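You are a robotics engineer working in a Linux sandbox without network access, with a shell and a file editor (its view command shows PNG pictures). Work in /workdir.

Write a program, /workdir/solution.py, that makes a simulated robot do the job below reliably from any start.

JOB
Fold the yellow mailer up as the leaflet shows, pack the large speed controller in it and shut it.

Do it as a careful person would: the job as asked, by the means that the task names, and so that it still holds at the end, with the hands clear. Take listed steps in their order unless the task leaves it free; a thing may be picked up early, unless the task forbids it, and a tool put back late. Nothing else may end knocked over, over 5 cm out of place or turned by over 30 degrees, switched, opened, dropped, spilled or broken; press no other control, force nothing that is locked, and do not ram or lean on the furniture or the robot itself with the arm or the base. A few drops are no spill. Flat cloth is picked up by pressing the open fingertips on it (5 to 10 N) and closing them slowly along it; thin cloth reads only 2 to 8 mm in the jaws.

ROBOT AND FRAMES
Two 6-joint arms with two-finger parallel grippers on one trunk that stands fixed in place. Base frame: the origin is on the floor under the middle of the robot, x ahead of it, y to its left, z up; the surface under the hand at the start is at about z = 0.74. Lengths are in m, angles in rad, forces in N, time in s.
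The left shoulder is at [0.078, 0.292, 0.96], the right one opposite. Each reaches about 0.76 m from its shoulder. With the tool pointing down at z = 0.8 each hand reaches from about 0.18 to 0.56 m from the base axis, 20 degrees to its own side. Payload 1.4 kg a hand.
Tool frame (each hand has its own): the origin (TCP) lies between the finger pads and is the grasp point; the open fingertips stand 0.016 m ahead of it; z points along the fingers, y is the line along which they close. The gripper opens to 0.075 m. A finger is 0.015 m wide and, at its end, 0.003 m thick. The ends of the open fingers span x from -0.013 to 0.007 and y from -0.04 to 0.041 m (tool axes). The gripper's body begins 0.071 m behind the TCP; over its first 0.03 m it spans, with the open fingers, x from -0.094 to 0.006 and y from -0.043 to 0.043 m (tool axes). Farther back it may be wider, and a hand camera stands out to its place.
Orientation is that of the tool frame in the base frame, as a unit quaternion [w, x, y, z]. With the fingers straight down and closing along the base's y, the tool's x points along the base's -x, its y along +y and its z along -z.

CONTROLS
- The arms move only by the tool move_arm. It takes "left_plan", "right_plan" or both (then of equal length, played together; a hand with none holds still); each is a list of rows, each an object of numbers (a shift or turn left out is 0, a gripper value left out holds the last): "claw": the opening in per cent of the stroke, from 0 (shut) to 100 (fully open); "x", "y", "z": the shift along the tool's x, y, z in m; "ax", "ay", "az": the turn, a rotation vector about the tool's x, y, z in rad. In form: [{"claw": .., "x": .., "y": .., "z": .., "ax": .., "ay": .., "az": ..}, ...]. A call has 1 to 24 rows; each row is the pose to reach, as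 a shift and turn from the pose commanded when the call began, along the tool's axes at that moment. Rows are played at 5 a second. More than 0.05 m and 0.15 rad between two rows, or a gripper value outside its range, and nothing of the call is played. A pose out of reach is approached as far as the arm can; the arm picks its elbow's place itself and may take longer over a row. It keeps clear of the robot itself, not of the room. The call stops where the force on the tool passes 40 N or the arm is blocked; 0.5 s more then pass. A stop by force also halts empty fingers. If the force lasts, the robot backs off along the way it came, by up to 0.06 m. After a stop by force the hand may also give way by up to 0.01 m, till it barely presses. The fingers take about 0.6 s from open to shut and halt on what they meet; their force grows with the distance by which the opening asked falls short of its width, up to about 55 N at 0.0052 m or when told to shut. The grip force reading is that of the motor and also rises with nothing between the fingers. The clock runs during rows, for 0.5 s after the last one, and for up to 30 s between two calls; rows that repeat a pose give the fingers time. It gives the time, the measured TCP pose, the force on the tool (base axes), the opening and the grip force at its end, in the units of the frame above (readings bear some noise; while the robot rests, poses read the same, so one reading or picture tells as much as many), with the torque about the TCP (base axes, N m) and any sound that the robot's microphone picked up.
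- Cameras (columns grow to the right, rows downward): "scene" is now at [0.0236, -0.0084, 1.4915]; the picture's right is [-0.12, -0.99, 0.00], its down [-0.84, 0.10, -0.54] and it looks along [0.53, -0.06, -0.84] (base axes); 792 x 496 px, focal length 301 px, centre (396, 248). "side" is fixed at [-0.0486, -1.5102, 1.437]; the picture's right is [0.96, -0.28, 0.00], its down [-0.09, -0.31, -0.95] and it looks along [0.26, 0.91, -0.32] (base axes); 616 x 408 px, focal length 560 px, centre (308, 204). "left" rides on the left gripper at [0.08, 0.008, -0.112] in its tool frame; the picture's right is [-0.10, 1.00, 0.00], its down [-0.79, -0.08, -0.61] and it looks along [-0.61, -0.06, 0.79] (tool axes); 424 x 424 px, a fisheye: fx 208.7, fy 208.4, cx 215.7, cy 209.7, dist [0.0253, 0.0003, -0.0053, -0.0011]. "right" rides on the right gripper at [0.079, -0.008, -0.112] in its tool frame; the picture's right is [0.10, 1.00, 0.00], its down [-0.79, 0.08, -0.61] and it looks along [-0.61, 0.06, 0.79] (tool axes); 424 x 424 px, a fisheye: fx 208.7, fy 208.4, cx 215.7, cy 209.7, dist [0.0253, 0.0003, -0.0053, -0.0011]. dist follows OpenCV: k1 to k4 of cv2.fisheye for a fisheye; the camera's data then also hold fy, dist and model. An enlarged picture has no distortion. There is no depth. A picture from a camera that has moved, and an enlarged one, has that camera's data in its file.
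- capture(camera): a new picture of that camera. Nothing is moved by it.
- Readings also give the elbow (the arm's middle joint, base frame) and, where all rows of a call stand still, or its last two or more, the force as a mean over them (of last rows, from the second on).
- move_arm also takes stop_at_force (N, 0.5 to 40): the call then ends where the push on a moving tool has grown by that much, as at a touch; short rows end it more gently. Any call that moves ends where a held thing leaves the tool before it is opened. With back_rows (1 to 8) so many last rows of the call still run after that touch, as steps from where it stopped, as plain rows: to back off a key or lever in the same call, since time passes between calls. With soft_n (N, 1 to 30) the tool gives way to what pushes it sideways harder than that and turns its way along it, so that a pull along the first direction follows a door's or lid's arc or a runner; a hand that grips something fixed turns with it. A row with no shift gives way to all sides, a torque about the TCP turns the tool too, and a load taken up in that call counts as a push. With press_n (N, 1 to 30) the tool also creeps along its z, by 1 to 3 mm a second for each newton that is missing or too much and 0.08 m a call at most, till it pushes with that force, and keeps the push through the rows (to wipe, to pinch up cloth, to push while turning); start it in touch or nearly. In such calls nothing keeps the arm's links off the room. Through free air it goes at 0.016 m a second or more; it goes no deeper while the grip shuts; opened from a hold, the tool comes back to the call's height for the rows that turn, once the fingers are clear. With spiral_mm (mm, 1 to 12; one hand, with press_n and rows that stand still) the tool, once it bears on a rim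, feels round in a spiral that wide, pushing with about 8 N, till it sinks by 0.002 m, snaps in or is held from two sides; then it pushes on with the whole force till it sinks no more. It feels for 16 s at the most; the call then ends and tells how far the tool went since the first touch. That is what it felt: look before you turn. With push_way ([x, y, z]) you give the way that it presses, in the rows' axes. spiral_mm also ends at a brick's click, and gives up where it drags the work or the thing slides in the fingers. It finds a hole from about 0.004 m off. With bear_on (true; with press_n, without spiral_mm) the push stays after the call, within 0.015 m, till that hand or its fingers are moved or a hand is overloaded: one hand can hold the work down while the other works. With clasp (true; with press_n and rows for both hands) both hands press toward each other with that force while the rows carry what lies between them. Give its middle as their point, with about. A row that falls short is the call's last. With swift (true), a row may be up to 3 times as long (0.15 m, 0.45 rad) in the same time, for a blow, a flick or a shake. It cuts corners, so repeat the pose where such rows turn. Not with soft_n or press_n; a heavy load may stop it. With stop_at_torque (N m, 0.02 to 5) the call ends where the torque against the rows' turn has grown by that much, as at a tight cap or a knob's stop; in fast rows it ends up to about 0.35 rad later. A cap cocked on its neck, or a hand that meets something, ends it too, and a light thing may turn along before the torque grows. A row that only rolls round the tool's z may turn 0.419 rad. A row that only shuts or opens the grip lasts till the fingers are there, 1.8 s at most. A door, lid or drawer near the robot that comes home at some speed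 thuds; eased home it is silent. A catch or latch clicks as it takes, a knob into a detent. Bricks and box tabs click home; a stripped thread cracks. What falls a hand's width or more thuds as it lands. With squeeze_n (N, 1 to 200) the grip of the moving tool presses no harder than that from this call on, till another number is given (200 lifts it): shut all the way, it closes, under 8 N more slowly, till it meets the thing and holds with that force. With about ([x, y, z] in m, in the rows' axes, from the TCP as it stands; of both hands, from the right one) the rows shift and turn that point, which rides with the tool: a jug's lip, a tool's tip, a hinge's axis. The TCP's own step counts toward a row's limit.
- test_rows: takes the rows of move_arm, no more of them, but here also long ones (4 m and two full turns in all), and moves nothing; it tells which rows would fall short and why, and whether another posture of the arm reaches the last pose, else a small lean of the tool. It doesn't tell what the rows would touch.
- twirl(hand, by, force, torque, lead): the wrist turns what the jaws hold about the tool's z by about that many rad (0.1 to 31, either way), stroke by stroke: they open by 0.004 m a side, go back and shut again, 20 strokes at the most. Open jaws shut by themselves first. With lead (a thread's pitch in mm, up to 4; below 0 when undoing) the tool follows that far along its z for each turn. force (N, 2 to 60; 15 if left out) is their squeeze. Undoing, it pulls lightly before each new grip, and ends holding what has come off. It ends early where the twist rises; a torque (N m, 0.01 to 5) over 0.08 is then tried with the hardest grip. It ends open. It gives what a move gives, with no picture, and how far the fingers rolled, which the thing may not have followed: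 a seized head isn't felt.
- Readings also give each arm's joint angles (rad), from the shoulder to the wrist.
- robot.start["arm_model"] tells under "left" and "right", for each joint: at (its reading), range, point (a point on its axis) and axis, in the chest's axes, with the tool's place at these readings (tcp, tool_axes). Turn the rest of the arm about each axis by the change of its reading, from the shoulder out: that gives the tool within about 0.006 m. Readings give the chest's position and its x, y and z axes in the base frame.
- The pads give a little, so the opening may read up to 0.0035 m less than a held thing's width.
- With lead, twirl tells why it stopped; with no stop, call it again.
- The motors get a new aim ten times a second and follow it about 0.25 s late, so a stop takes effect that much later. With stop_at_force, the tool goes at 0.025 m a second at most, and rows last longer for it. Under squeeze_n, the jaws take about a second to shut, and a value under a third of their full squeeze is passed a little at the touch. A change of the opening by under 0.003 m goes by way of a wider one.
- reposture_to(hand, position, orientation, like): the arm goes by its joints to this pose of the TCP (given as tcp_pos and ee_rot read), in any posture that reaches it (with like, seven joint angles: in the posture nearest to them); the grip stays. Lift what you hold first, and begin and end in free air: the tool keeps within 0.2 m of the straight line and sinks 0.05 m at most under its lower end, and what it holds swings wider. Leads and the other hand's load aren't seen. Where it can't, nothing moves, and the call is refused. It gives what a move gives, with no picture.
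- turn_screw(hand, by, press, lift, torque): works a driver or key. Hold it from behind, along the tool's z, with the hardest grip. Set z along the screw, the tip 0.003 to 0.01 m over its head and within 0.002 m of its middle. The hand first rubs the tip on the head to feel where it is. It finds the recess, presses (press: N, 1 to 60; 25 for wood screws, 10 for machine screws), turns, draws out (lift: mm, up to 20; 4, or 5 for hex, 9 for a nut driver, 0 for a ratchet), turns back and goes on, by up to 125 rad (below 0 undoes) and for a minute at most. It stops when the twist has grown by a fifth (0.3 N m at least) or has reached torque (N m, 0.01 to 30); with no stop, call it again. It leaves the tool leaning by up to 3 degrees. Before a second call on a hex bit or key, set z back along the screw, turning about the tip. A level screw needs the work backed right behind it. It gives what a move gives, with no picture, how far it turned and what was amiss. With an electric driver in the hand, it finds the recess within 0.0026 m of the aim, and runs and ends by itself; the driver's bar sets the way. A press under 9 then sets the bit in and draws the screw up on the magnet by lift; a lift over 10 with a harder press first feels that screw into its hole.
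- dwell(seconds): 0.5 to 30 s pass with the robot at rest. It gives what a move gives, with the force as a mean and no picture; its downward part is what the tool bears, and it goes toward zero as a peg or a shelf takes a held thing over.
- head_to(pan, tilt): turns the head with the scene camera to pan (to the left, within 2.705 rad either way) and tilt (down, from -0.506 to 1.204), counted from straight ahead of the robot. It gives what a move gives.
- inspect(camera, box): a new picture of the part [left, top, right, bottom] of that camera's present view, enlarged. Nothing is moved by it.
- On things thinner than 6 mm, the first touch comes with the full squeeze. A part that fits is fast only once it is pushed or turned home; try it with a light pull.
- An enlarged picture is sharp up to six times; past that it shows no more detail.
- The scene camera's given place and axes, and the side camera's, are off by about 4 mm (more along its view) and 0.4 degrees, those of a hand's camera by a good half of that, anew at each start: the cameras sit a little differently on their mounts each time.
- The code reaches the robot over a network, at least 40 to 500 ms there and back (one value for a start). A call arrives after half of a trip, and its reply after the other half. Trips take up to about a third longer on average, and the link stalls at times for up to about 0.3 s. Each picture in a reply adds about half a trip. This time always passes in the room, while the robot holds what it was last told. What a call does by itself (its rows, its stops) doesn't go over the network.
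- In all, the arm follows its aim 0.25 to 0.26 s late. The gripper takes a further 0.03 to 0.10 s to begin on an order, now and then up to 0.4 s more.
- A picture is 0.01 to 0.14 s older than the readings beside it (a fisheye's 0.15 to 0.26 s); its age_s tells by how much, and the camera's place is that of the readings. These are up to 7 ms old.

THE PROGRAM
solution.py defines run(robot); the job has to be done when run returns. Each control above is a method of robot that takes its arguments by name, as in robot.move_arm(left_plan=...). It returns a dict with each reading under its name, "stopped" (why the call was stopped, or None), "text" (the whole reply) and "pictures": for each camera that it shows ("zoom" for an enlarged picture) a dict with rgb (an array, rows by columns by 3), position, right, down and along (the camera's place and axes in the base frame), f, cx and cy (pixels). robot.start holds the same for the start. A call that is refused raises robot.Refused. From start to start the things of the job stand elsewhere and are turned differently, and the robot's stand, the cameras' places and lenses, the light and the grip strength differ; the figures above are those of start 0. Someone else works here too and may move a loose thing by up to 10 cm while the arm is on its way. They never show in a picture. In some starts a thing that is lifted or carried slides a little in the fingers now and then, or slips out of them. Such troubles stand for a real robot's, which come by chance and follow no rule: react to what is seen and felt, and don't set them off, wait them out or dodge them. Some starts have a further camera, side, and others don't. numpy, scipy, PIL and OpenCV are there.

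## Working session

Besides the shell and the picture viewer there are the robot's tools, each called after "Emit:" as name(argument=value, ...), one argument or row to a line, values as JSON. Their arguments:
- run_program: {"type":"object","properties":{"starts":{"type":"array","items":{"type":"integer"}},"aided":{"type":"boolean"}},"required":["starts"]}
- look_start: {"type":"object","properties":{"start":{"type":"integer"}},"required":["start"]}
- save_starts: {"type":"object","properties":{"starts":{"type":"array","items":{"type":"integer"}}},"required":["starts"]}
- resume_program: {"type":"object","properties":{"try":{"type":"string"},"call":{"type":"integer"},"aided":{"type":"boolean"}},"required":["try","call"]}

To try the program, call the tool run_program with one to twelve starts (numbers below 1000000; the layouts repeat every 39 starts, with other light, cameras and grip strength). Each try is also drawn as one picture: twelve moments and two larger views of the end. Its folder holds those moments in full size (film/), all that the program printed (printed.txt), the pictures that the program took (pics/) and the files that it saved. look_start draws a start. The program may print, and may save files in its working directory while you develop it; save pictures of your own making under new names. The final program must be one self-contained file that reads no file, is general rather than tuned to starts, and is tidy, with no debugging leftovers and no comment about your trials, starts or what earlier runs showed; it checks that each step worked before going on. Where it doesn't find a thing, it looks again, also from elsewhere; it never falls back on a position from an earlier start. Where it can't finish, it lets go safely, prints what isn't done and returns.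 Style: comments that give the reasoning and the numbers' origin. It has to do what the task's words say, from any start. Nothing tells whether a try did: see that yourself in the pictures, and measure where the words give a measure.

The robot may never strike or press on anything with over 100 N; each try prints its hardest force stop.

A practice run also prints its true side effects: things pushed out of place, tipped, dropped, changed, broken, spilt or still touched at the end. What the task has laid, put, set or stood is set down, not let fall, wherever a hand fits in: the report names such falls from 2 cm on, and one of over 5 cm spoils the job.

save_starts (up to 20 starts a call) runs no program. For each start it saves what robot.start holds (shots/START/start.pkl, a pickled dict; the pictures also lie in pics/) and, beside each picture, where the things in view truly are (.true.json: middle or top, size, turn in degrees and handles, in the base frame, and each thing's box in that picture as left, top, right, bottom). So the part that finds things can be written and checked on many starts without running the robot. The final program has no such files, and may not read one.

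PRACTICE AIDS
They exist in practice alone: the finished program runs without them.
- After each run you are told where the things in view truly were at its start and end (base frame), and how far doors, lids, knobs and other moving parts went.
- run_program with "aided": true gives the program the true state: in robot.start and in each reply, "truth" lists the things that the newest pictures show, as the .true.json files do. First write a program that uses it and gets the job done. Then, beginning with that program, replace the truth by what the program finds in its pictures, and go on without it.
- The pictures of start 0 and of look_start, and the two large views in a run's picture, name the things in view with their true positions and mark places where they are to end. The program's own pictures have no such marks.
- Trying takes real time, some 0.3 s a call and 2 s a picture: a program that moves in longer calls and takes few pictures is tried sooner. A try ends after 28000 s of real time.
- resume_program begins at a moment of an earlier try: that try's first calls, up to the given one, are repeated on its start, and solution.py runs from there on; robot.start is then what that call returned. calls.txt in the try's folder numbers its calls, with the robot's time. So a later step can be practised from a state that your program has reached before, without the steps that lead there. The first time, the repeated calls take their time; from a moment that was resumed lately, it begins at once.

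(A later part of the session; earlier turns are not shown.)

```bash
cd /workdir && ls && cat b.sh l.sh && cat src/10_core.py
```

```text
__pycache__
b.sh
dev
exp
l.sh
pics
runs
shots
solution.py
src
start0
tools
view
#!/bin/bash
# build a development solution.py; the experiment comes on stdin
cd /workdir; cat src/*.py dev/dev.py - > solution.py; python3 -m py_compile solution.py
#!/bin/bash
cd /workdir; cat $(ls -d runs/*$1/ | tail -1)log.txt | cut -c1-360
"""Fold the yellow roll-end mailer, pack the speed controller in it and shut it."""
import re

import cv2
import numpy as np
from scipy.ndimage import gaussian_filter1d
from scipy.optimize import least_squares
from scipy.spatial.transform import Rotation

MM = 1e-3
TABLE = 0.74            # height of the table top, from the robot's description
HANDS = ("left", "right")
X, Y, Z = np.eye(3)


class Failed(Exception):
    """A step that could not be done; the text says which."""


# ---------------------------------------------------------------- geometry

def unit(v):
    v = np.asarray(v, float)
    return v / (np.linalg.norm(v, axis=-1, keepdims=True) + 1e-12)


def skew(a):
    return np.array([[0, -a[2], a[1]], [a[2], 0, -a[0]], [-a[1], a[0], 0]])


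def rot(vector):
    """Rotation matrix of a rotation vector."""
    return cv2.Rodrigues(np.asarray(vector, float))[0]


def rotvec(matrix):
    return Rotation.from_matrix(matrix).as_rotvec()


def turn(axis, degrees):
    return rot(np.asarray(axis) * np.radians(degrees))


def from_quaternion(q):
    return Rotation.from_quat([q[1], q[2], q[3], q[0]]).as_matrix()


def wrap(degrees):
    return (degrees + 180) % 360 - 180


# ---------------------------------------------------------------- one arm

JOINTS = [0, 1, 3, 4, 5, 6]             # the third of the seven readings is a dummy
TIP = np.array([0, 0, 16 * MM])         # the fingertips' end in the tool frame
# Joint servo stiffness (N m/rad): the wrist is much softer than the rest.
STIFFNESS = np.array([80., 80, 80, 10, 10, 10])
# How far (rad) a joint trails its command through friction, going up and going down, and
# how much more per N m that it bears.  Typical readings; each arm refines them from its own.
TRAIL = np.array([[6.5, 6, 2, 17, 19, 13], [6.5, 10, 9, 16, 18, 14]]) * MM
TRAIL_PER_LOAD = np.array([0, 2.3, 2.3, 0, 0, 0]) * MM
WRIST_LAG = np.array([0, 0, 0, 0.4, 0.4, 0.4])  # rows by which a joint lags behind the others
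# Typical difference between a joint and its motor's reading: sag per N m of weight,
# wind-up per rad of trail, and play (rad).  Calibration adds what differs from these.
SAG = np.array([0, 1, 1, 15, 15, 15]) * MM
WIND_UP = -np.array([0.1, 0.08, 0.05, 0.15, 0.15, 0.15])
PLAY = -np.array([2.3, 0, 0, 1, 1.5, 2.5]) * MM
PLAY_TRAIL = np.array([2.5, 2.5, 2.5, 5, 5, 5]) * MM
MIN_ELBOW = 0.55        # the elbow is straight at 0.24 rad, and the arm erratic near there


def winding(trail):
    """The trail that counts for wind-up: in the wrist, only a fifth of what exceeds friction."""
    return trail - np.repeat([0, 0.8], 3) * (trail - np.clip(trail, -0.03, 0.03))


class Arm:
    """Kinematics of one arm and a learnt correction from its readings to its true pose.

    Poses are those of the fingertips' end.  "Joints" without more said are free of
    wind-up and play: what the motors would read if they pushed neither way.
    """

    def __init__(self, start, name):
        self.name = name
        model = start["arm_model"][name]
        axes, origin = np.array(start["chest axes"]).T, np.array(start["chest position"])
        self.q0 = np.array(model["at"])[JOINTS]
        self.limits = np.array(model["range"])[JOINTS] + [0.07, -0.07]  # room for the lead
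        self.limits[2, 0] = MIN_ELBOW
        self.points = np.array(model["point"])[JOINTS] @ axes.T + origin
        self.axes = unit(np.array(model["axis"])[JOINTS] @ axes.T)
        self.R0 = rot(rotvec(axes @ np.array(model["tool_axes"]).T))
        self.p0 = axes @ np.array(model["tcp"]) + origin + self.R0 @ TIP
        camera = Picture(start["pictures"][name])
        self.mount = self.R0.T @ (camera.p - self.p0), self.R0.T @ camera.R
        self.reading = self.q0.copy()
        self.command = self.q0.copy()
        self.stopped = False        # since a stop, the command is known only roughly
        self.trail = TRAIL.copy()
        self.claw = 100.0
        self.width = start[name + "_width"]
        self.force = np.zeros(3)
        self.sightings = []
        self.errors = np.zeros(self.error_terms(self.q0, np.zeros(6))[2].shape[1])
        self.goal = Goal(*self.pose())

    def chain(self, q):
        """Nominal tip pose, Jacobian and joint places at the joint angles q."""
        R, t = np.eye(3), np.zeros(3)
        axes, points = np.empty((6, 3)), np.empty((6, 3))
        for i in range(6):
            axes[i], points[i] = R @ self.axes[i], R @ self.points[i] + t
            R = R @ rot(self.axes[i] * (q[i] - self.q0[i]))
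            t = points[i] - R @ self.points[i]
        p = R @ self.p0 + t
        return p, R @ self.R0, np.vstack([np.cross(axes, p - points).T, axes.T]), points

    @staticmethod
    def weight(p, R, J, at):
        """The torque (N m) of the arm's weight on each joint, from what chain gives."""
        masses = ((1.5, (at[1] + at[2]) / 2), (1.0, (at[2] + at[3]) / 2), (0.45, at[4]),
                  (0.4, at[5]), (0.7, p + R @ [-0.044, 0, -0.105]))     # kg, rough guesses
        weight = np.zeros(6)
        for link, (mass, place) in enumerate(masses, start=2):
            moments = np.cross(place - at[:link], -9.81 * mass * Z)
            weight[:link] += np.sum(moments * J[3:, :link].T, axis=1)
        return weight

    def lead(self, q, way, push):
        """How far the command must lie from q to overcome friction this way and to push."""
        p, R, J, at = self.chain(q)
        load = J[:3].T @ push / STIFFNESS
        # The robot counts as blocked when some 0.14 m or 0.45 rad off its command.
        load /= max(1, np.linalg.norm(J[:3] @ load) / 0.105, np.linalg.norm(J[3:] @ load) / 0.33)
        borne = np.abs(load * STIFFNESS - self.weight(p, R, J, at))
        return load + way * (np.where(way > 0, *self.trail) + TRAIL_PER_LOAD * borne)

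    def error_terms(self, q, trail):
        """The expected pose at readings q, and how each unknown error would shift it.

        Columns are scaled to the size that each error may have: the camera's mount (six
        columns, which move the camera alone), the joints' zeros, the arm's foot, the two
        long links, and the joints' sag, wind-up and play.
        """
        p, R, J, at = self.chain(q)
        weight = self.weight(p, R, J, at)
        play, trail = np.tanh(trail / PLAY_TRAIL), winding(trail)
        shift = J @ (SAG * weight + WIND_UP * trail + PLAY * play)
        nil = np.zeros((3, 3))
        terms = np.hstack([
            np.block([[R * 2.2 * MM, skew(R @ self.mount[0]) @ R * 0.004], [nil, R * 0.004]]),
            J * [0.015, 0.015, 0.015, 0.04, 0.04, 0.04],
            np.block([[np.eye(3) * 0.01, -skew(p - at[0]) * 0.01], [nil, np.eye(3) * 0.01]]),
            np.vstack([np.diff(at[1:4], axis=0).T * 0.005, nil[:, :2]]),
            J * weight * SAG * 0.5, J * trail * 0.05, J * play * PLAY * 0.5])
        return p + shift[:3], rot(shift[3:]) @ R, terms, J

    def true_pose(self, q, trail=np.zeros(6)):
        p, R, terms, J = self.error_terms(q, trail)
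        shift = terms[:, 6:] @ self.errors[6:]
        return p + shift[:3], rot(shift[3:]) @ R, J

    def pose(self):
        """Where the fingertips are now."""
        return self.true_pose(self.reading, self.command - self.reading)[:2]

    def camera_pose(self):
        p, R, terms, _ = self.error_terms(self.reading, self.command - self.reading)
        shift = terms @ self.errors
        R = rot(shift[3:]) @ R
        return p + shift[:3] + R @ self.mount[0], R @ self.mount[1]

    def slack(self, trail):
        """By how much the joints differ from their readings at this trail."""
        return ((WIND_UP + 0.05 * self.errors[-12:-6]) * winding(trail)
                + PLAY * (1 + 0.5 * self.errors[-6:]) * np.tanh(trail / PLAY_TRAIL))

    def joints(self):
        return self.reading + self.slack(self.command - self.reading)

    def learn(self, camera_p, camera_R):
        """Refine the errors with one measured pose of the hand's camera (ridge regression)."""
        p, R, terms, _ = self.error_terms(self.reading, self.command - self.reading)
        seen_R = camera_R @ self.mount[1].T
        miss = np.r_[camera_p - seen_R @ self.mount[0] - p, rotvec(seen_R @ R.T)]
        scale = 1 / np.repeat([0.6 * MM, 0.003], 3)     # scatter that the model leaves
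        self.sightings.append((terms * scale[:, None], miss * scale))
        A, b = (np.concatenate(part) for part in zip(*self.sightings))
        self.errors = np.linalg.solve(A.T @ A + np.eye(A.shape[1]), A.T @ b)

    def solve(self, p, R, seed):
        """Joints that truly put the tips at (p, R), or None where there are none."""
        q = np.array(seed)
        for _ in range(30):
            now_p, now_R, J = self.true_pose(q)
            miss = np.r_[p - now_p, rotvec(R @ now_R.T)]
            step = np.linalg.solve(J.T @ J + 1e-6 * np.eye(6), J.T @ miss)
            q += step * min(1, 0.4 / (np.abs(step).max() + 1e-12))
            if np.abs(miss).max() < 5e-4:
                inside = np.all(q > self.limits[:, 0]) and np.all(q < self.limits[:, 1])
                return q if inside else None
            q[2] = max(q[2], 0.35)
        return None


class Goal:
    """A pose for the fingertips, with the claw's opening (%) and a force (N) to exert."""

    def __init__(self, p, R, claw=None, push=(0, 0, 0)):
        self.p, self.R, self.claw, self.push = np.array(p, float), R, claw, np.array(push, float)

    def but(self, shift=(0, 0, 0), **changes):
        fields = dict(p=self.p + shift, R=self.R, claw=self.claw, push=self.push)
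        return Goal(**{**fields, **changes})

    def toward(self, other, part):
        return Goal(self.p + part * (other.p - self.p),
                    rot(part * rotvec(other.R @ self.R.T)) @ self.R, other.claw,
                    self.push + part * (other.push - self.push))


# ---------------------------------------------------------------- both arms in motion

class Motion:
    """Plays paths of the fingertips, leading each joint by its friction."""

    def __init__(self, robot):
        self.robot = robot
        self.arms = {name: Arm(robot.start, name) for name in HANDS}
        self.options = {}

    def move(self, speed=60, free=False, **paths):
        """Take each named hand along straight lines through its goals, at speed mm/s.

        The paths of two hands have equally many goals and keep step.
        """
        paths = {h: [path] if isinstance(path, Goal) else path for h, path in paths.items()}
        last = {h: self.arms[h].goal for h in paths}
        seed = {h: self.arms[h].joints() for h in paths}
        tracks = {h: [] for h in paths}
        for goals in zip(*paths.values()):
            goals = dict(zip(paths, goals))
            # A turn counts as the way of a point 100 mm from the tips; rows last 0.2 s.
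            rows = max(max(np.linalg.norm(g.p - last[h].p) / (0.2 * speed * MM),
                           np.linalg.norm(rotvec(g.R @ last[h].R.T)) / min(0.002 * speed, 0.12))
                       for h, g in goals.items())
            rows = max(1, int(np.ceil(rows - 0.1)))
            for h, goal in goals.items():
                for row in range(1, rows + 1):
                    between = last[h].toward(goal, row / rows)
                    seed[h] = self.arms[h].solve(between.p, between.R, seed[h])
                    if seed[h] is None:
                        raise Failed(f"the {h} hand cannot reach {between.p.round(3).tolist()}")
                    tracks[h].append((seed[h], between))
            last = goals
        self.follow(tracks, free)

    def swing(self, **goals):
        """Take hands through free air to their goals, joint by joint."""
        ends = {h: self.arms[h].solve(g.p, g.R, self.arms[h].joints()) for h, g in goals.items()}
        for h, end in ends.items():
            if end is None:
                raise Failed(f"the {h} hand cannot reach {goals[h].p.round(3).tolist()}")
        now = {h: self.arms[h].joints() for h in goals}
        rows = 3 + int(max(np.linalg.norm(ends[h] - now[h]) for h in goals) / 0.16)
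        parts = (1 - np.cos(np.pi * np.arange(1, rows + 1) / rows)) / 2
        self.follow({h: [(now[h] + part * (ends[h] - now[h]), goals[h]) for part in parts]
                     for h in goals}, free=True)
        for h in goals:
            if self.arms[h].stopped:
                self.restate_command(h)

    def restate_command(self, h):
        """Rows count from the last command, which a stop resets: give it again outright."""
        arm = self.arms[h]
        p, R = arm.chain(arm.command)[:2]
        try:
            self.read(self.robot.reposture_to(
                hand=h, position=(p - R @ TIP).tolist(),
                orientation=np.roll(Rotation.from_matrix(R).as_quat(), 1).tolist()))
            arm.stopped = False
        except self.robot.Refused:
            pass            # nothing has moved; the next swing tries again

    def settle(self, *hands, within=1.2):
        """Repeat the last goals till the tips are within so many mm of them."""
        for _ in range(3):
            arms = [self.arms[h] for h in hands]
            off = {a.name: a.goal for a in arms
                   if np.linalg.norm(a.pose()[0] - a.goal.p) > within * MM}
            if off:
                self.move(free=True, **off)

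    def follow(self, tracks, free):
        """Turn joint tracks into commands that allow for friction and force, and play them.

        Where a track ends in free air, what it misses by corrects the arm's idea of friction.
        """
        plans, last_ways = {}, {}
        for h, track in tracks.items():
            arm = self.arms[h]
            # A first row takes up the slack; the last step is eased out and then held.
            track = [(arm.joints(), arm.goal.but(claw=track[0][1].claw))] + track
            track.insert(-1, (0.25 * track[-2][0] + 0.75 * track[-1][0], track[-1][1]))
            rates = np.gradient([q for q, _ in track], axis=0)
            ways = np.clip(rates / 0.0005, -1, 1)
            rates[[0, -1]] = 0
            plans[h] = []
            for (q, goal), way, rate in zip(track, ways, rates):
                lead = arm.lead(q, way, goal.push)
                plans[h].append((q + lead - arm.slack(lead) + WRIST_LAG * rate, goal.claw))
            plans[h].append(plans[h][-1])
            arm.goal, last_ways[h] = track[-1][1], ways[-1]
        count = len(next(iter(plans.values())))
        for part in np.array_split(np.arange(count), -(-count // 24)):
            self.play({h: [plan[i] for i in part] for h, plan in plans.items()})
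        for h, way in last_ways.items() if free else ():
            short = np.clip((tracks[h][-1][0] - self.arms[h].joints()) * way, -0.008, 0.008)
            self.arms[h].trail += 0.4 * short * [way == 1, way == -1]

    def play(self, plans, **options):
        """One call of move_arm with rows given as (commanded joints, claw)."""
        calls = {}
        for h, plan in plans.items():
            arm = self.arms[h]
            p0, R0 = arm.chain(arm.command)[:2]
            calls[h + "_plan"] = rows = []
            for q, claw in plan:
                p, R = arm.chain(q)[:2]
                step = np.r_[R0.T @ (p - R @ TIP - p0) + TIP, rotvec(R0.T @ R)]
                rows.append(dict(zip(("x", "y", "z", "ax", "ay", "az"), map(float, step))))
                if claw is not None and claw != arm.claw:
                    rows[-1]["claw"] = arm.claw = float(claw)
                # Swift rows may turn by over 0.15 rad, which a change of lead can need.
                if np.linalg.norm(rotvec(arm.chain(arm.command)[1].T @ R)) > 0.145 or \
                        np.linalg.norm(arm.chain(arm.command)[0] - p) > 0.045:
                    options["swift"] = True
                arm.command = q
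        reply = self.robot.move_arm(**calls, **options, **self.options)
        self.options = {}
        self.read(reply)
        if reply["stopped"] or "out of reach" in reply["text"]:
            for h in plans:
                self.arms[h].command, self.arms[h].stopped = self.arms[h].reading.copy(), True
            if "held thing left" in str(reply["stopped"]):
                # Card that gives way between the fingers reads as a lost thing: go on.
                row = int(re.search(r"row (\d+)", reply["stopped"]).group(1)) - 1
                return self.resume({h: plan[row:] or plan[-1:] for h, plan in plans.items()})
            for h in plans:
                self.arms[h].goal = Goal(*self.arms[h].pose())
            raise Failed(reply["stopped"] or "a hand fell short")

    def resume(self, plans):
        """After a stop, build the lead up again over a few rows, and play what was left."""
        ramps = {}
        for h, plan in plans.items():
            arm, (q, claw) = self.arms[h], plan[0]
            ramps[h] = [(arm.command + part * (q - arm.command), claw) for part in (0.2, 0.6, 1)]
            arm.claw = None
        self.play(ramps)
        self.play(plans)

    def read(self, reply):
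        for h, arm in self.arms.items():
            # The TCP's place is given ten times finer than the joint angles: use both.
            q = np.array(reply[h + "_joint angles"])[JOINTS]
            p, R, J, _ = arm.chain(q)
            miss = np.array(reply[h + "_tcp_pos"]) + R @ TIP - p
            arm.reading = q + J[:3].T @ np.linalg.solve(J[:3] @ J[:3].T + 0.01 * np.eye(3), miss)
            arm.width = reply[h + "_width"]
            arm.force = np.array(reply[h + "_contact_force"])
```

```bash
cd /workdir && cat exp/p1.py
```

```text
def pry(j,h,H,u,L,cam,sq=15,P=24,angs=(15,30),claw=100,side=(0,0)):
    H=np.array(H,float);u=np.array(u,float)
    hd=lambda l:turn(np.cross(u,Z),l)@hand(cam,side)
    M=H+u*(L+5-claw*.375)
    j.press(P,within=1.2,**{h:j.at(M+Z*3,hd(-3),claw)});j.tell('land %s'%M)
    j.options=dict(squeeze_n=sq)
    j.move(20,**{h:j.at(M+Z*3,hd(-3),40,push=(0,0,-P))});j.wait(1);j.tell()
    w=j.arms[h].width*1000;d=w-L
    for a in angs:
        c,s=np.cos(np.radians(a)),np.sin(np.radians(a))
        A=H-u*d+Z*3.5;B=H+u*L*c+Z*(1+L*s);lean=np.degrees(np.arctan2(B[2]-A[2],(B-A)@u))
        j.move(25,**{h:j.at((A+B)/2,hd(lean),push=(0,0,-P))});j.tell(a)
    j.lift(h,claw=100);j.tell('off')
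def polar(c,r,a,off,u):
    a=np.radians(a);u=np.array(u,float)
    return np.array(c,float)+u*(r*np.cos(a)+off*np.sin(a))+Z*(r*np.sin(a)-off*np.cos(a))
def normal(a,u): return polar((0,0,0),0,a,-1,u)
def lever(j,h,H,u,L,cam,rest,top=28,P=22,sq=15):
    H=np.array(H,float);u=np.array(u,float)
    c,s=np.cos(np.radians(rest)),np.sin(np.radians(rest))
    d=min(70-L*c-5*s,50);up=L*s
    def goal(lean,w,claw,P):
        R=turn(np.cross(u,Z),lean)@hand(cam)
        return j.at(polar(H-u*d+Z*4.5,w/2,lean,0,u),R,claw,(0,0,-P))
    def width(lean):
        l=np.radians(lean);return d*np.cos(l)+np.sqrt(max(L*L-(up+1.5+d*np.sin(l))**2,0))
    j.press(P,within=1.5,above=30+L*s,**{h:goal(-3,75,100,0)});j.tell('land d=%.0f'%d)
    if rest<48:
        j.options=dict(squeeze_n=sq)
        j.move(20,**{h:goal(-3,width(-3),10,P)});j.wait(.5);j.tell('w %.0f'%width(-3))
        j.move(25,**{h:[goal(l,width(l),10,P) for l in np.linspace(0,top,4)[1:]]});j.tell('w %.0f'%width(top))
    else:
        j.options=dict(squeeze_n=200)
        path=[(l,min(75,d*np.cos(np.radians(l))+L*np.cos(np.radians(a-l))+1.5)) for l,a in((0,60),(8,72),(16,85),(23,97),(30,110),(30,120))]
        path+=[(30,w) for w in np.linspace(path[-1][1],9,6)[1:]]
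        for part in(path[:4],path[4:8],path[8:]): j.move(40,**{h:[goal(l,w,w/.75,P) for l,w in part]});j.tell()
        j.wait(3);j.snap('sq',('side',),at=H,rad=.1)
    w=j.arms[h].width*1000
    j.move(60,**{h:[goal(top,x,x/.75,P/2) for x in np.linspace(w,75,4)[1:]]})
    j.lift(h,by=65);j.tell('off');j.tplace()
OTHER=dict(left='right',right='left')
def holder(j,h,f=(0,0,0),P=16,x=18): return j.at((SIDE[h]*x,-12,6.5),hand(270+90*SIDE[h],(SIDE[h]*35,-8)),0,(-f[0],-f[1],-P))
def mir(h,b,lx,ly): return hand(270+SIDE[h]*(b-270),(SIDE[h]*lx,ly))
def drag(j,h,x,y):
    j.press(8,above=70,**{h:j.at((SIDE[h]*20,-12,5),mir(h,360,25,-18),0)})
    d=np.array([x-j.place.x,y-j.place.y,0]);g=j.arms[h].goal;SKIP[:]=list(PANELS)[2:]
    j.move(30,**{h:[g.but(d*.2,push=g.push+unit(d)*4),g.but(d+unit(d)*.01,push=g.push+unit(d)*5)]});j.lift(h,by=20);j.tplace(x,y,-90);j.tell('dragged');SKIP[:]=[]
def ready(j,*hs): j.swing(**{h:j.at((SIDE[h]*230,-30,120),mir(h,360,25,-10),0) for h in hs or HANDS})
def holder2(j,h,f=(0,0,0),P=20): return j.at((SIDE[h]*36,-16,5.5),mir(h,270,12,-18),0,(-f[0],-f[1],-P))
def spatula(j,h):
    s=SIDE[h];u=s*X;R=mir(h,270,45,-19);y=-27;H=(s*83.3,y,1.5)
    g=lambda p,f=(0,0,0):j.at(np.array(p,float),R,60,f,finger=u)
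    j.swing(**{h:g((s*207,y,40))});j.move(60,True,**{h:g((s*207,y,8))});j.settle(h)
    j.move(30,**{h:[g((s*196,y,8)),g((s*180,y,11))]});j.tell('under')
    j.move(60,**{h:[g(polar(H,95,a,3,u),2*normal(a,u)) for a in(15,30,45,60,75,85)]});j.tell('up')
    j.move(80,**{h:[g(polar(H,100,60,3,u)),g(polar(H,140,45,3,u))]});j.tell('rest')
def roll_goal(j,h,phi,r=27,y=-19,k=1):
    s=SIDE[h];u=s*X
    if phi<=90: p=polar((s*83.3,y,1.5),59.8+r,phi,2,u)
    else: p=polar(polar((s*83.3,y,54.5),6.8,45+phi/2,0,u),r,phi,np.interp(phi,(180,270),(3,1.5)),u)
    lean=np.interp(phi,(40,90,215,255),(20,12,12,0))
    w=np.interp(phi,(40,90),(0,55)) if phi<=90 else min(55,(np.interp(phi,(180,215),(102,85))-s*p[0])/np.cos(np.radians(lean)))
    f=normal(min(phi,170),u)*np.interp(phi,(40,90,115,180,215,270),(0,1,4,7,6,1.5))*k
    if phi>170: f[0]=-s*np.interp(phi,(170,225),(1.4,3))
    return j.at(p,mir(h,270,lean,-20),w/.75,f,finger=-u),holder2(j,OTHER[h],f*.6)
def roll(j,h,steps,snap=()):
    for S in steps:
        G=[roll_goal(j,h,a) for a in S]
        try: j.move(40,**{h:[g[0] for g in G],OTHER[h]:[g[1] for g in G]})
        except Failed as e:
            if 'held thing' not in str(e): raise
            j.tell('stop');j.move(40,**{h:G[-1][0],OTHER[h]:G[-1][1]})
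        lab='%d lag%s'%(S[-1],(j.arms[h].pose()[0]-j.arms[h].goal.p)@j.place.R*1000)
        j.snap(lab,('scene',),at=(70*SIDE[h],0,40),rad=.1) if S[-1] in snap else j.tell(lab)

def lag(j,h): return 'lag%s'%np.round((j.arms[h].pose()[0]-j.arms[h].goal.p)@j.place.R*1000).astype(int)
def tip(j,h): return j.place.to_mailer(j.arms[h].pose()[0])
def crease(j,h,H,u,R,r=42):
    for a,F in((145,10),(150,14),(153,17),(155,20),(157,23),(159,26)):
        j.move(40,**{h:j.at(polar(H,r,a,5,u),R,0,F*unit(normal(a,u)-Z))})
        d=tip(j,h)-H;got=np.degrees(np.arctan2(d[2],d@u)+np.arcsin(6/np.hypot(d[2],d@u)));j.tell('crease %.0f'%got)
        if got>145: break
    F*=.8;j.move(**{h:j.at(polar(H,r,a,5,u),R,0,F*unit(normal(a,u)-Z))});j.wait(4);j.tell('held')
    j.move(50,**{h:[j.at(polar(H,r,a,5,u),R,0,k*F*unit(normal(a,u)-Z)) for a,k in((148,.6),(138,.2),(120,0),(105,0))]})
def front_sweep(j):
    hold=lambda f,P=22:j.at((50,22,6),mir('right',360,35,-5),0,(0,-f[1]*.6,-P))
    j.press(22,right=hold([0,0],0));H=np.array([-42,-51.5,1.5]);R=mir('left',360,30,-5);SKIP[:]=['front']
    j.swing(left=j.at((-42,-100,90),R,0));j.move(80,left=j.at((-42,-100,36),R,0))
    F=[(a,k*unit(normal(a,-Y)-Z*.6)) for a,k in((90,3),(105,5),(120,7),(135,8))]
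    j.move(40,left=[j.at(polar(H,42,a,5,-Y),R,0,f) for a,f in F],right=[hold(f) for a,f in F]);j.tell()
    crease(j,'left',H,-Y,R);j.move(left=j.at((-42,-72,45),R,0));j.lift('left','right',by=70);ready(j,'left');ANG.update({'front':88,'left front ear':-20,'right front ear':-20});j.tell('front')
def back_sweep(j):
    j.press(16,above=65,right=j.at((30,5,6),mir('right',360,28,-14),0));SKIP[:]=['flap','lid']
    H=lambda a:np.array([np.interp(a,(90,125),(-48,-25)),51.5,1.5]);RB=lambda a:mir('left',270,np.interp(a,(100,135),(45,20)),np.interp(a,(20,70),(-20,0)))
    def back(a,r=163,M=.2,slide=0): return j.at(polar(H(a),r,a,5,Y),RB(a),0,M/r/MM*(normal(a,Y)-slide*polar((0,0,0),1,a,0,Y)))
    j.swing(left=j.at((-95,217,60),RB(0),0));j.move(60,True,left=j.at((-85,217,9),RB(0),0));j.settle('left')
    j.move(30,left=[j.at(p,RB(0),0) for p in((-66,217,9),(-50,214,22))]);j.tell('under');SKIP[:]=['flap','lid','left wing']
    j.move(70,left=[back(a) for a in range(15,91,15)]);j.tell('90 '+lag(j,'left'))
    j.move(100,left=[back(a,M=0) for a in(75,60,45)]);ANG.update(back=40,lid=8);j.lift('right',by=70);j.tell('rest')
    j.press(22,above=60,right=j.at((174,0,6.5),mir('right',360,38,0),90));SKIP[:]=['flap','lid','left wing','back']
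    for S in(((60,163,.1),(75,163),(90,158,.25,.5)),((105,135,.3,1),(120,110,.3,1)),((130,85,.3,1),(135,62,.3,1),(138,44,.3,1))):
        j.move(60,left=[back(*a) for a in S]);j.tell(lag(j,'left'))
    crease(j,'left',H(140),Y,RB(140));j.snap('b',('side',),at=(0,0,60),rad=.17)
    ANG.update({'back':88,'lid':8,'left back ear':-20,'right back ear':-20})
    j.move(70,left=[j.at((-40,62,47),mir('left',270,35,3),0),j.at((-70,85,60),mir('left',270,45,3),0),j.at((-170,85,100),mir('left',270,45,0),0)]);SKIP[:]=[];j.lift('right');ready(j);j.tell('back')
def poke(j,h,sy):
    top=162 if sy>0 else 146
    s=SIDE[h];R=lambda e:mir(h,*[np.interp(e,(-30,0,50,100),k) for k in((386,388,388,365),(50,48,42,34),(-30,-26,-24,-20))]) if sy>0 else mir(h,*[np.interp(e,(0,50,100),k) for k in((370,372,365),(44,45,42),(-20,-16,0))]);name=f"{h} {'back' if sy>0 else 'front'} ear";SKIP[:]=[name]
    def g(e,k=1,r=38,off=7,x=0):
        c,n=np.cos(np.radians(e)),np.sin(np.radians(e))
        d=np.array([s*c,-sy*n,0]);out=np.array([s*n,sy*c,0]);f=-out*k*np.interp(e,(-25,0,60,110),(0,1.6,1.6,1.2))-Z*k*np.interp(e,(60,120),(0,1.2))
        return j.at(np.array([s*(80+x),sy*52,np.interp(e,(-30,0,50,90,140),(15,13,18,20,15))])+r*d+off*out,R(e),0,f)
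    j.swing(**{h:g(0,0,x=35).but(Z*.03,R=g(-30).R)})
    j.move(80,True,**{h:[g(-30,0,x=35),g(-30,0,x=3)]});j.tell('ready')
    j.move(45,**{h:[g(e) for e in np.linspace(-15,top,11)]});j.tell(lag(j,h));j.wait(2)
    j.move(70,**{h:[g(e,0) for e in np.linspace(top-15,75,4)]+[g(70,0,x=50)]});j.tell('rest');ANG[name]=82
def ears(j,h):
    o=OTHER[h];j.press(14,above=65,**{o:j.at((SIDE[o]*39,5,6),mir(o,360,30,-14),0)})
    poke(j,h,1);poke(j,h,-1);j.lift(o,by=70);SKIP[:]=[];ready(j);j.tplace()

def shift(j,x,y,yaw,P=6):
    G=lambda pl,f={}:{h:Goal(pl.to_base((SIDE[h]*118,-10,6)),pl.R@mir(h,360,35,-8),0,f.get(h,(0,0,0))) for h in HANDS}
    a,t=G(j.place),Place(x,y,yaw);j.press(P,**a);b=G(t)
    f={h:unit(b[h].p-a[h].p)*P*.5-Z*P for h in HANDS};a,b=G(j.place,f),G(t,f);SKIP[:]=list(PANELS)[2:]
    j.move(30,**{h:[a[h],b[h]] for h in HANDS});j.lift(*HANDS);j.tplace(x,y,yaw);SKIP[:]=[];log('shifted',j.place.x,j.place.y,j.place.yaw)
def nudge(j,h):
    s=SIDE[h];R=mir(h,270,45,0);SKIP[:]=['back','front',h+' back ear',h+' front ear']
    g=lambda x,y,z,f=0:j.at((s*x,y,z),mir(h,270,45,8*(y>0)),0,(0,f,0))
    j.swing(**{h:g(160,75,60)})
    j.move(80,True,**{h:g(66,75,34)});j.move(30,**{h:g(66,55,34,-1)});j.tell('nb')
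    j.move(100,True,**{h:[g(66,75,34),g(150,75,45),g(150,-85,40),g(66,-85,30)]});j.tell()
    j.move(30,**{h:g(66,-72,30,1)});j.tell('nf')
    j.move(100,**{h:[g(66,-85,30),g(150,-85,45)]});j.tell()
def side(j,h,snap=(),first=True):
    o=OTHER[h];s=SIDE[h];SKIP[:]=[]
    j.swing(**{o:holder2(j,o,P=0).but(j.place.R@[-s*.12,-.01,.09])})
    j.press(20,above=70,**{o:holder2(j,o,P=0)})
    if first: nudge(j,h)
    SKIP[:]=[h+' '+k for k in('inner','top','outer','front ear','back ear')]
    spatula(j,h);j.options=dict(squeeze_n=200)
    g=roll_goal(j,h,28)[0];j.move(80,**{h:[g.but(j.place.R@[s*.04,0,.01]),g]})
    roll(j,h,((45,60,75,90,105,120,135,150,165,180,195,210),))
    j.lift(o,by=80);j.move(120,**{o:j.arms[o].goal.but(j.place.R@[-s*.13,-.01,.02])});j.tell('lifted')
    latch(j,h)
def latch(j,h):
    s=SIDE[h];SKIP[:]=[h+' '+k for k in('inner','top','outer','front ear','back ear')]
    g=lambda z,w,lean=-2,f=0:j.at((s*85,-19,z),mir(h,270,lean,-20),w/.75,(0,0,f),finger=s*X)
    j.move(30,**{h:[g(24,36,4,-2),g(16,36,f=-1)]});j.tell('low')
    j.move(15,**{h:[g(16,w) for w in(31,26,22,18,15,13)]+[g(15,9,f=-3),g(12,9,f=-7),g(8,9,f=-10)]});j.tell('pinch')
    x=tip(j,h)[0];g=lambda z,claw,f=0,dx=0:j.at((x+s*dx,-19,z),mir(h,270,0,-20),claw,(0,0,-f))
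    j.move(**{h:g(10,20)});j.tell('open');j.move(20,**{h:g(10,100,dx=8)});j.move(60,**{h:g(75,100,dx=8)});j.tell('up')
    if j.true()[1].get(h[0]+'O',90)<85: raise Failed('unlatched')
    grip(j,h,0);j.move(40,True,**{h:g(65,0)});j.settle(h)
    j.move(15,**{h:[g(59,0),g(59,0,5),g(59,0,10)]});j.tell('ridge')
    j.lift(h,by=30);ANG.update({h+' '+k:90 for k in('inner','top','outer')})
    j.move(120,**{h:j.arms[h].goal.but(j.place.R@[s*.13,-.02,.02])});j.tell('off');j.tplace()
def safe(j,*a,**k):
    try: j.move(*a,**k)
    except Failed as e:
        if 'held thing' not in str(e): raise
        j.tell('stop');j.move(*a,**{h:(g[-1] if isinstance(g,list) else g) for h,g in k.items()})
def grip(j,h,w,**o):
    j.play({h:[(j.arms[h].command,w/.75)]},**o);j.arms[h].goal.claw=w/.75
def wing(j,h,yh=54,z=92,wend=11):
    s=SIDE[h];o=OTHER[h];SKIP[:]=[]
    hold=lambda f=(0,0,0):j.at((-s*40,-8,6),mir(o,360,22,-16),0,(-f[0]*.5,-f[1]*.5,-22))
    j.swing(**{o:hold().but(j.place.R@[-s*.08,-.04,.08],push=(0,0,0))});j.press(22,above=55,**{o:hold().but(push=(0,0,0))});SKIP[:]=[h+' wing']
    R=lambda e:turn(Z,s*np.interp(e,(0,90),(6,0)))@mir(h,np.interp(e,(45,120),(350,360)),60,0)
    def g(e,k=1,x=0):
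        c,n=np.cos(np.radians(e)),np.sin(np.radians(e))
        d=np.array([s*c,-n,0]);out=np.array([s*n,c,0]);f=-out*k*np.interp(e,(-15,15,90),(0,4,4.5))
        return j.at(np.array([s*(72.2+x),yh,z])+33*d+5*out,R(e),np.interp(e,(0,90,135),(50,65,50)),f,finger=-Y),hold(f)
    j.swing(**{h:g(-30,0,35)[0]});j.move(80,True,**{h:g(-30,0,4)[0]});j.tell('ready')
    for S in((-15,0,15,30,45),(60,75,90),(105,120,135)):
        G=[g(e) for e in S];j.move(40,**{h:[a for a,b in G],o:[b for a,b in G]});j.tell('%d %s'%(S[-1],lag(j,h)))
    SKIP[:]=[h+' wing','lid']
    p=lambda w,x=50,f=0:j.at((s*x,yh+3,z),R(135),w/.75,(-s*f,0,0),finger=Y)
    j.move(20,**{h:[p(28,f=2.5),p(22,f=1.5),p(16,f=1),p(wend)]});j.tell('pinch');j.wait(2)
    j.move(40,**{h:[p(30),p(45),p(55),p(55,110)]});j.tell('rest');ANG[h+' wing']=90;SKIP[:]=[]
    j.lift(o,by=70);ready(j);j.tplace()
def lidpt(a,l,off=0): return polar((0,51.5,54.4),l,90+a,off,Y)
def flappt(a,f,r,off=0): return polar(lidpt(a,99.6),r,90+a+f,off,Y)
def tilted(h,th,lx=24): return turn(X,th)@mir(h,360,lx,0)
def flap(j,h,top=74):
    s=SIDE[h];o=OTHER[h];SKIP[:]=[]
    hold=j.at((-s*15,-12,7),mir(o,360,42,-7),0)
    j.swing(**{o:hold.but(j.place.R@[-s*.08,-.03,.08])});j.press(22,above=55,**{o:hold})
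    def g(th,w,r=7,k=1):
        H=np.array([s*25,np.interp(th,(25,top),(58,70)),154])
        return j.at(polar(H,r,90+th,0,Y),tilted(h,th,38),w/.75,(0,k*np.interp(th,(20,top),(0,2.5)),0))
    j.swing(**{h:g(8,50).but(j.place.R@[s*.1,0,.03])})
    j.move(80,True,**{h:[g(8,50).but(j.place.R@[s*.02,0,.02]),g(8,50)]});j.tell('fork');SKIP[:]=['flap','lid']
    j.move(**{h:[g(8,w) for w in(40,30,22,15,10,6)]});j.tell()
    j.move(70,**{h:[g(a,4.5) for a in(25,40,55,top)]});j.tell('bent');j.wait(2)
    j.move(70,**{h:[g(55,6,k=.5),g(44,12,k=0)]});grip(j,h,25);j.tell()
    j.move(70,**{h:g(44,25,75,0)});j.tell('rest');ANG['flap']=44;j.tplace()
def wedge(j,h):
    s=SIDE[h];A=j.true()[1];B=A.get('B',87);H=polar(polar((s*20,51.5,1.5),52.9,B,0,Y),99.6,B+A.get('lid',0),0,Y);log('H',H);bias=np.zeros(3)
    def g(f,r,off,F,w): return j.at(polar(H,r,90+f,off,Y),tilted(h,np.interp(f,(60,120),(15,-10)),30),w/.75,np.array([0,F*.35,-F])+bias,finger=-Y)
    j.move(80,True,**{h:[g(44,70,25,0,50),g(44,42,20,0,50),g(42,42,6,0,50)]});j.settle(h);j.tell('over')
    for S in(((50,42,3,0,50),(65,42,3,1.5,50)),((80,41,3,2.5,50),),((100,40,3,3.5,48),),((112,39,2,3.5,44),(125,38,2,3.5,38)),((125,30,2,2,27),)):
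        ANG.update(flap=S[-1][0])
        j.move(30,**{h:[g(*a) for a in S]});j.snap('%s %s'%(S[-1][:1],lag(j,h)),('side',),at=(0,0,130),rad=.13)
        bias+=(j.arms[h].goal.p-j.arms[h].pose()[0])@j.place.R*100
    o=OTHER[h];j.lift(o,by=55);j.move(100,**{o:j.arms[o].goal.but(j.place.R@[-s*.16,-.03,.02])});j.tell('holder off')
def shut(j,h):
    s=SIDE[h]
    def g(a,f,r=30,F=0):
        A,B=flappt(a,f,r,2),lidpt(a,80,2);d=B-A;th=np.degrees(np.arctan2(d[2],d[1]))
        return j.at((A+B)/2+[s*20,0,0],tilted(h,th,30),None,(0,-F*.35*np.cos(np.radians(a)),-F))
    for S in(((15,122,30,3.5),(30,122,30,3.5)),((45,122,30,3),),((60,122,30,2.5),(70,122,30,2.5))):
        ANG.update(lid=S[-1][0],flap=S[-1][1])
        j.move(30,**{h:[g(*a) for a in S]});j.snap('%s %s'%(S[-1][:2],lag(j,h)),('side',),at=(0,0,90),rad=.17)
    if j.true()[1].get('flap',120)<100: return
    top=lambda a,w,F,l=80:j.at(lidpt(a,l,4)+[s*20,0,0],tilted(h,32,30),w/.75,(0,0,-F),finger=Y)
    j.move(20,**{h:[top(71,40,3),top(73,50,3)]});j.tell('released')
    j.move(30,**{h:[top(80,55,5),top(91,55,9)]});j.snap('down',('side',),at=(0,0,90),rad=.17);j.wait(2)
    j.move(60,**{h:[top(91,55,0),top(91,55,0).but(j.place.R@[0,-.03,.05])]});j.tell('off');j.wait(5);j.snap('end',('side',),at=(0,0,90),rad=.17)
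```

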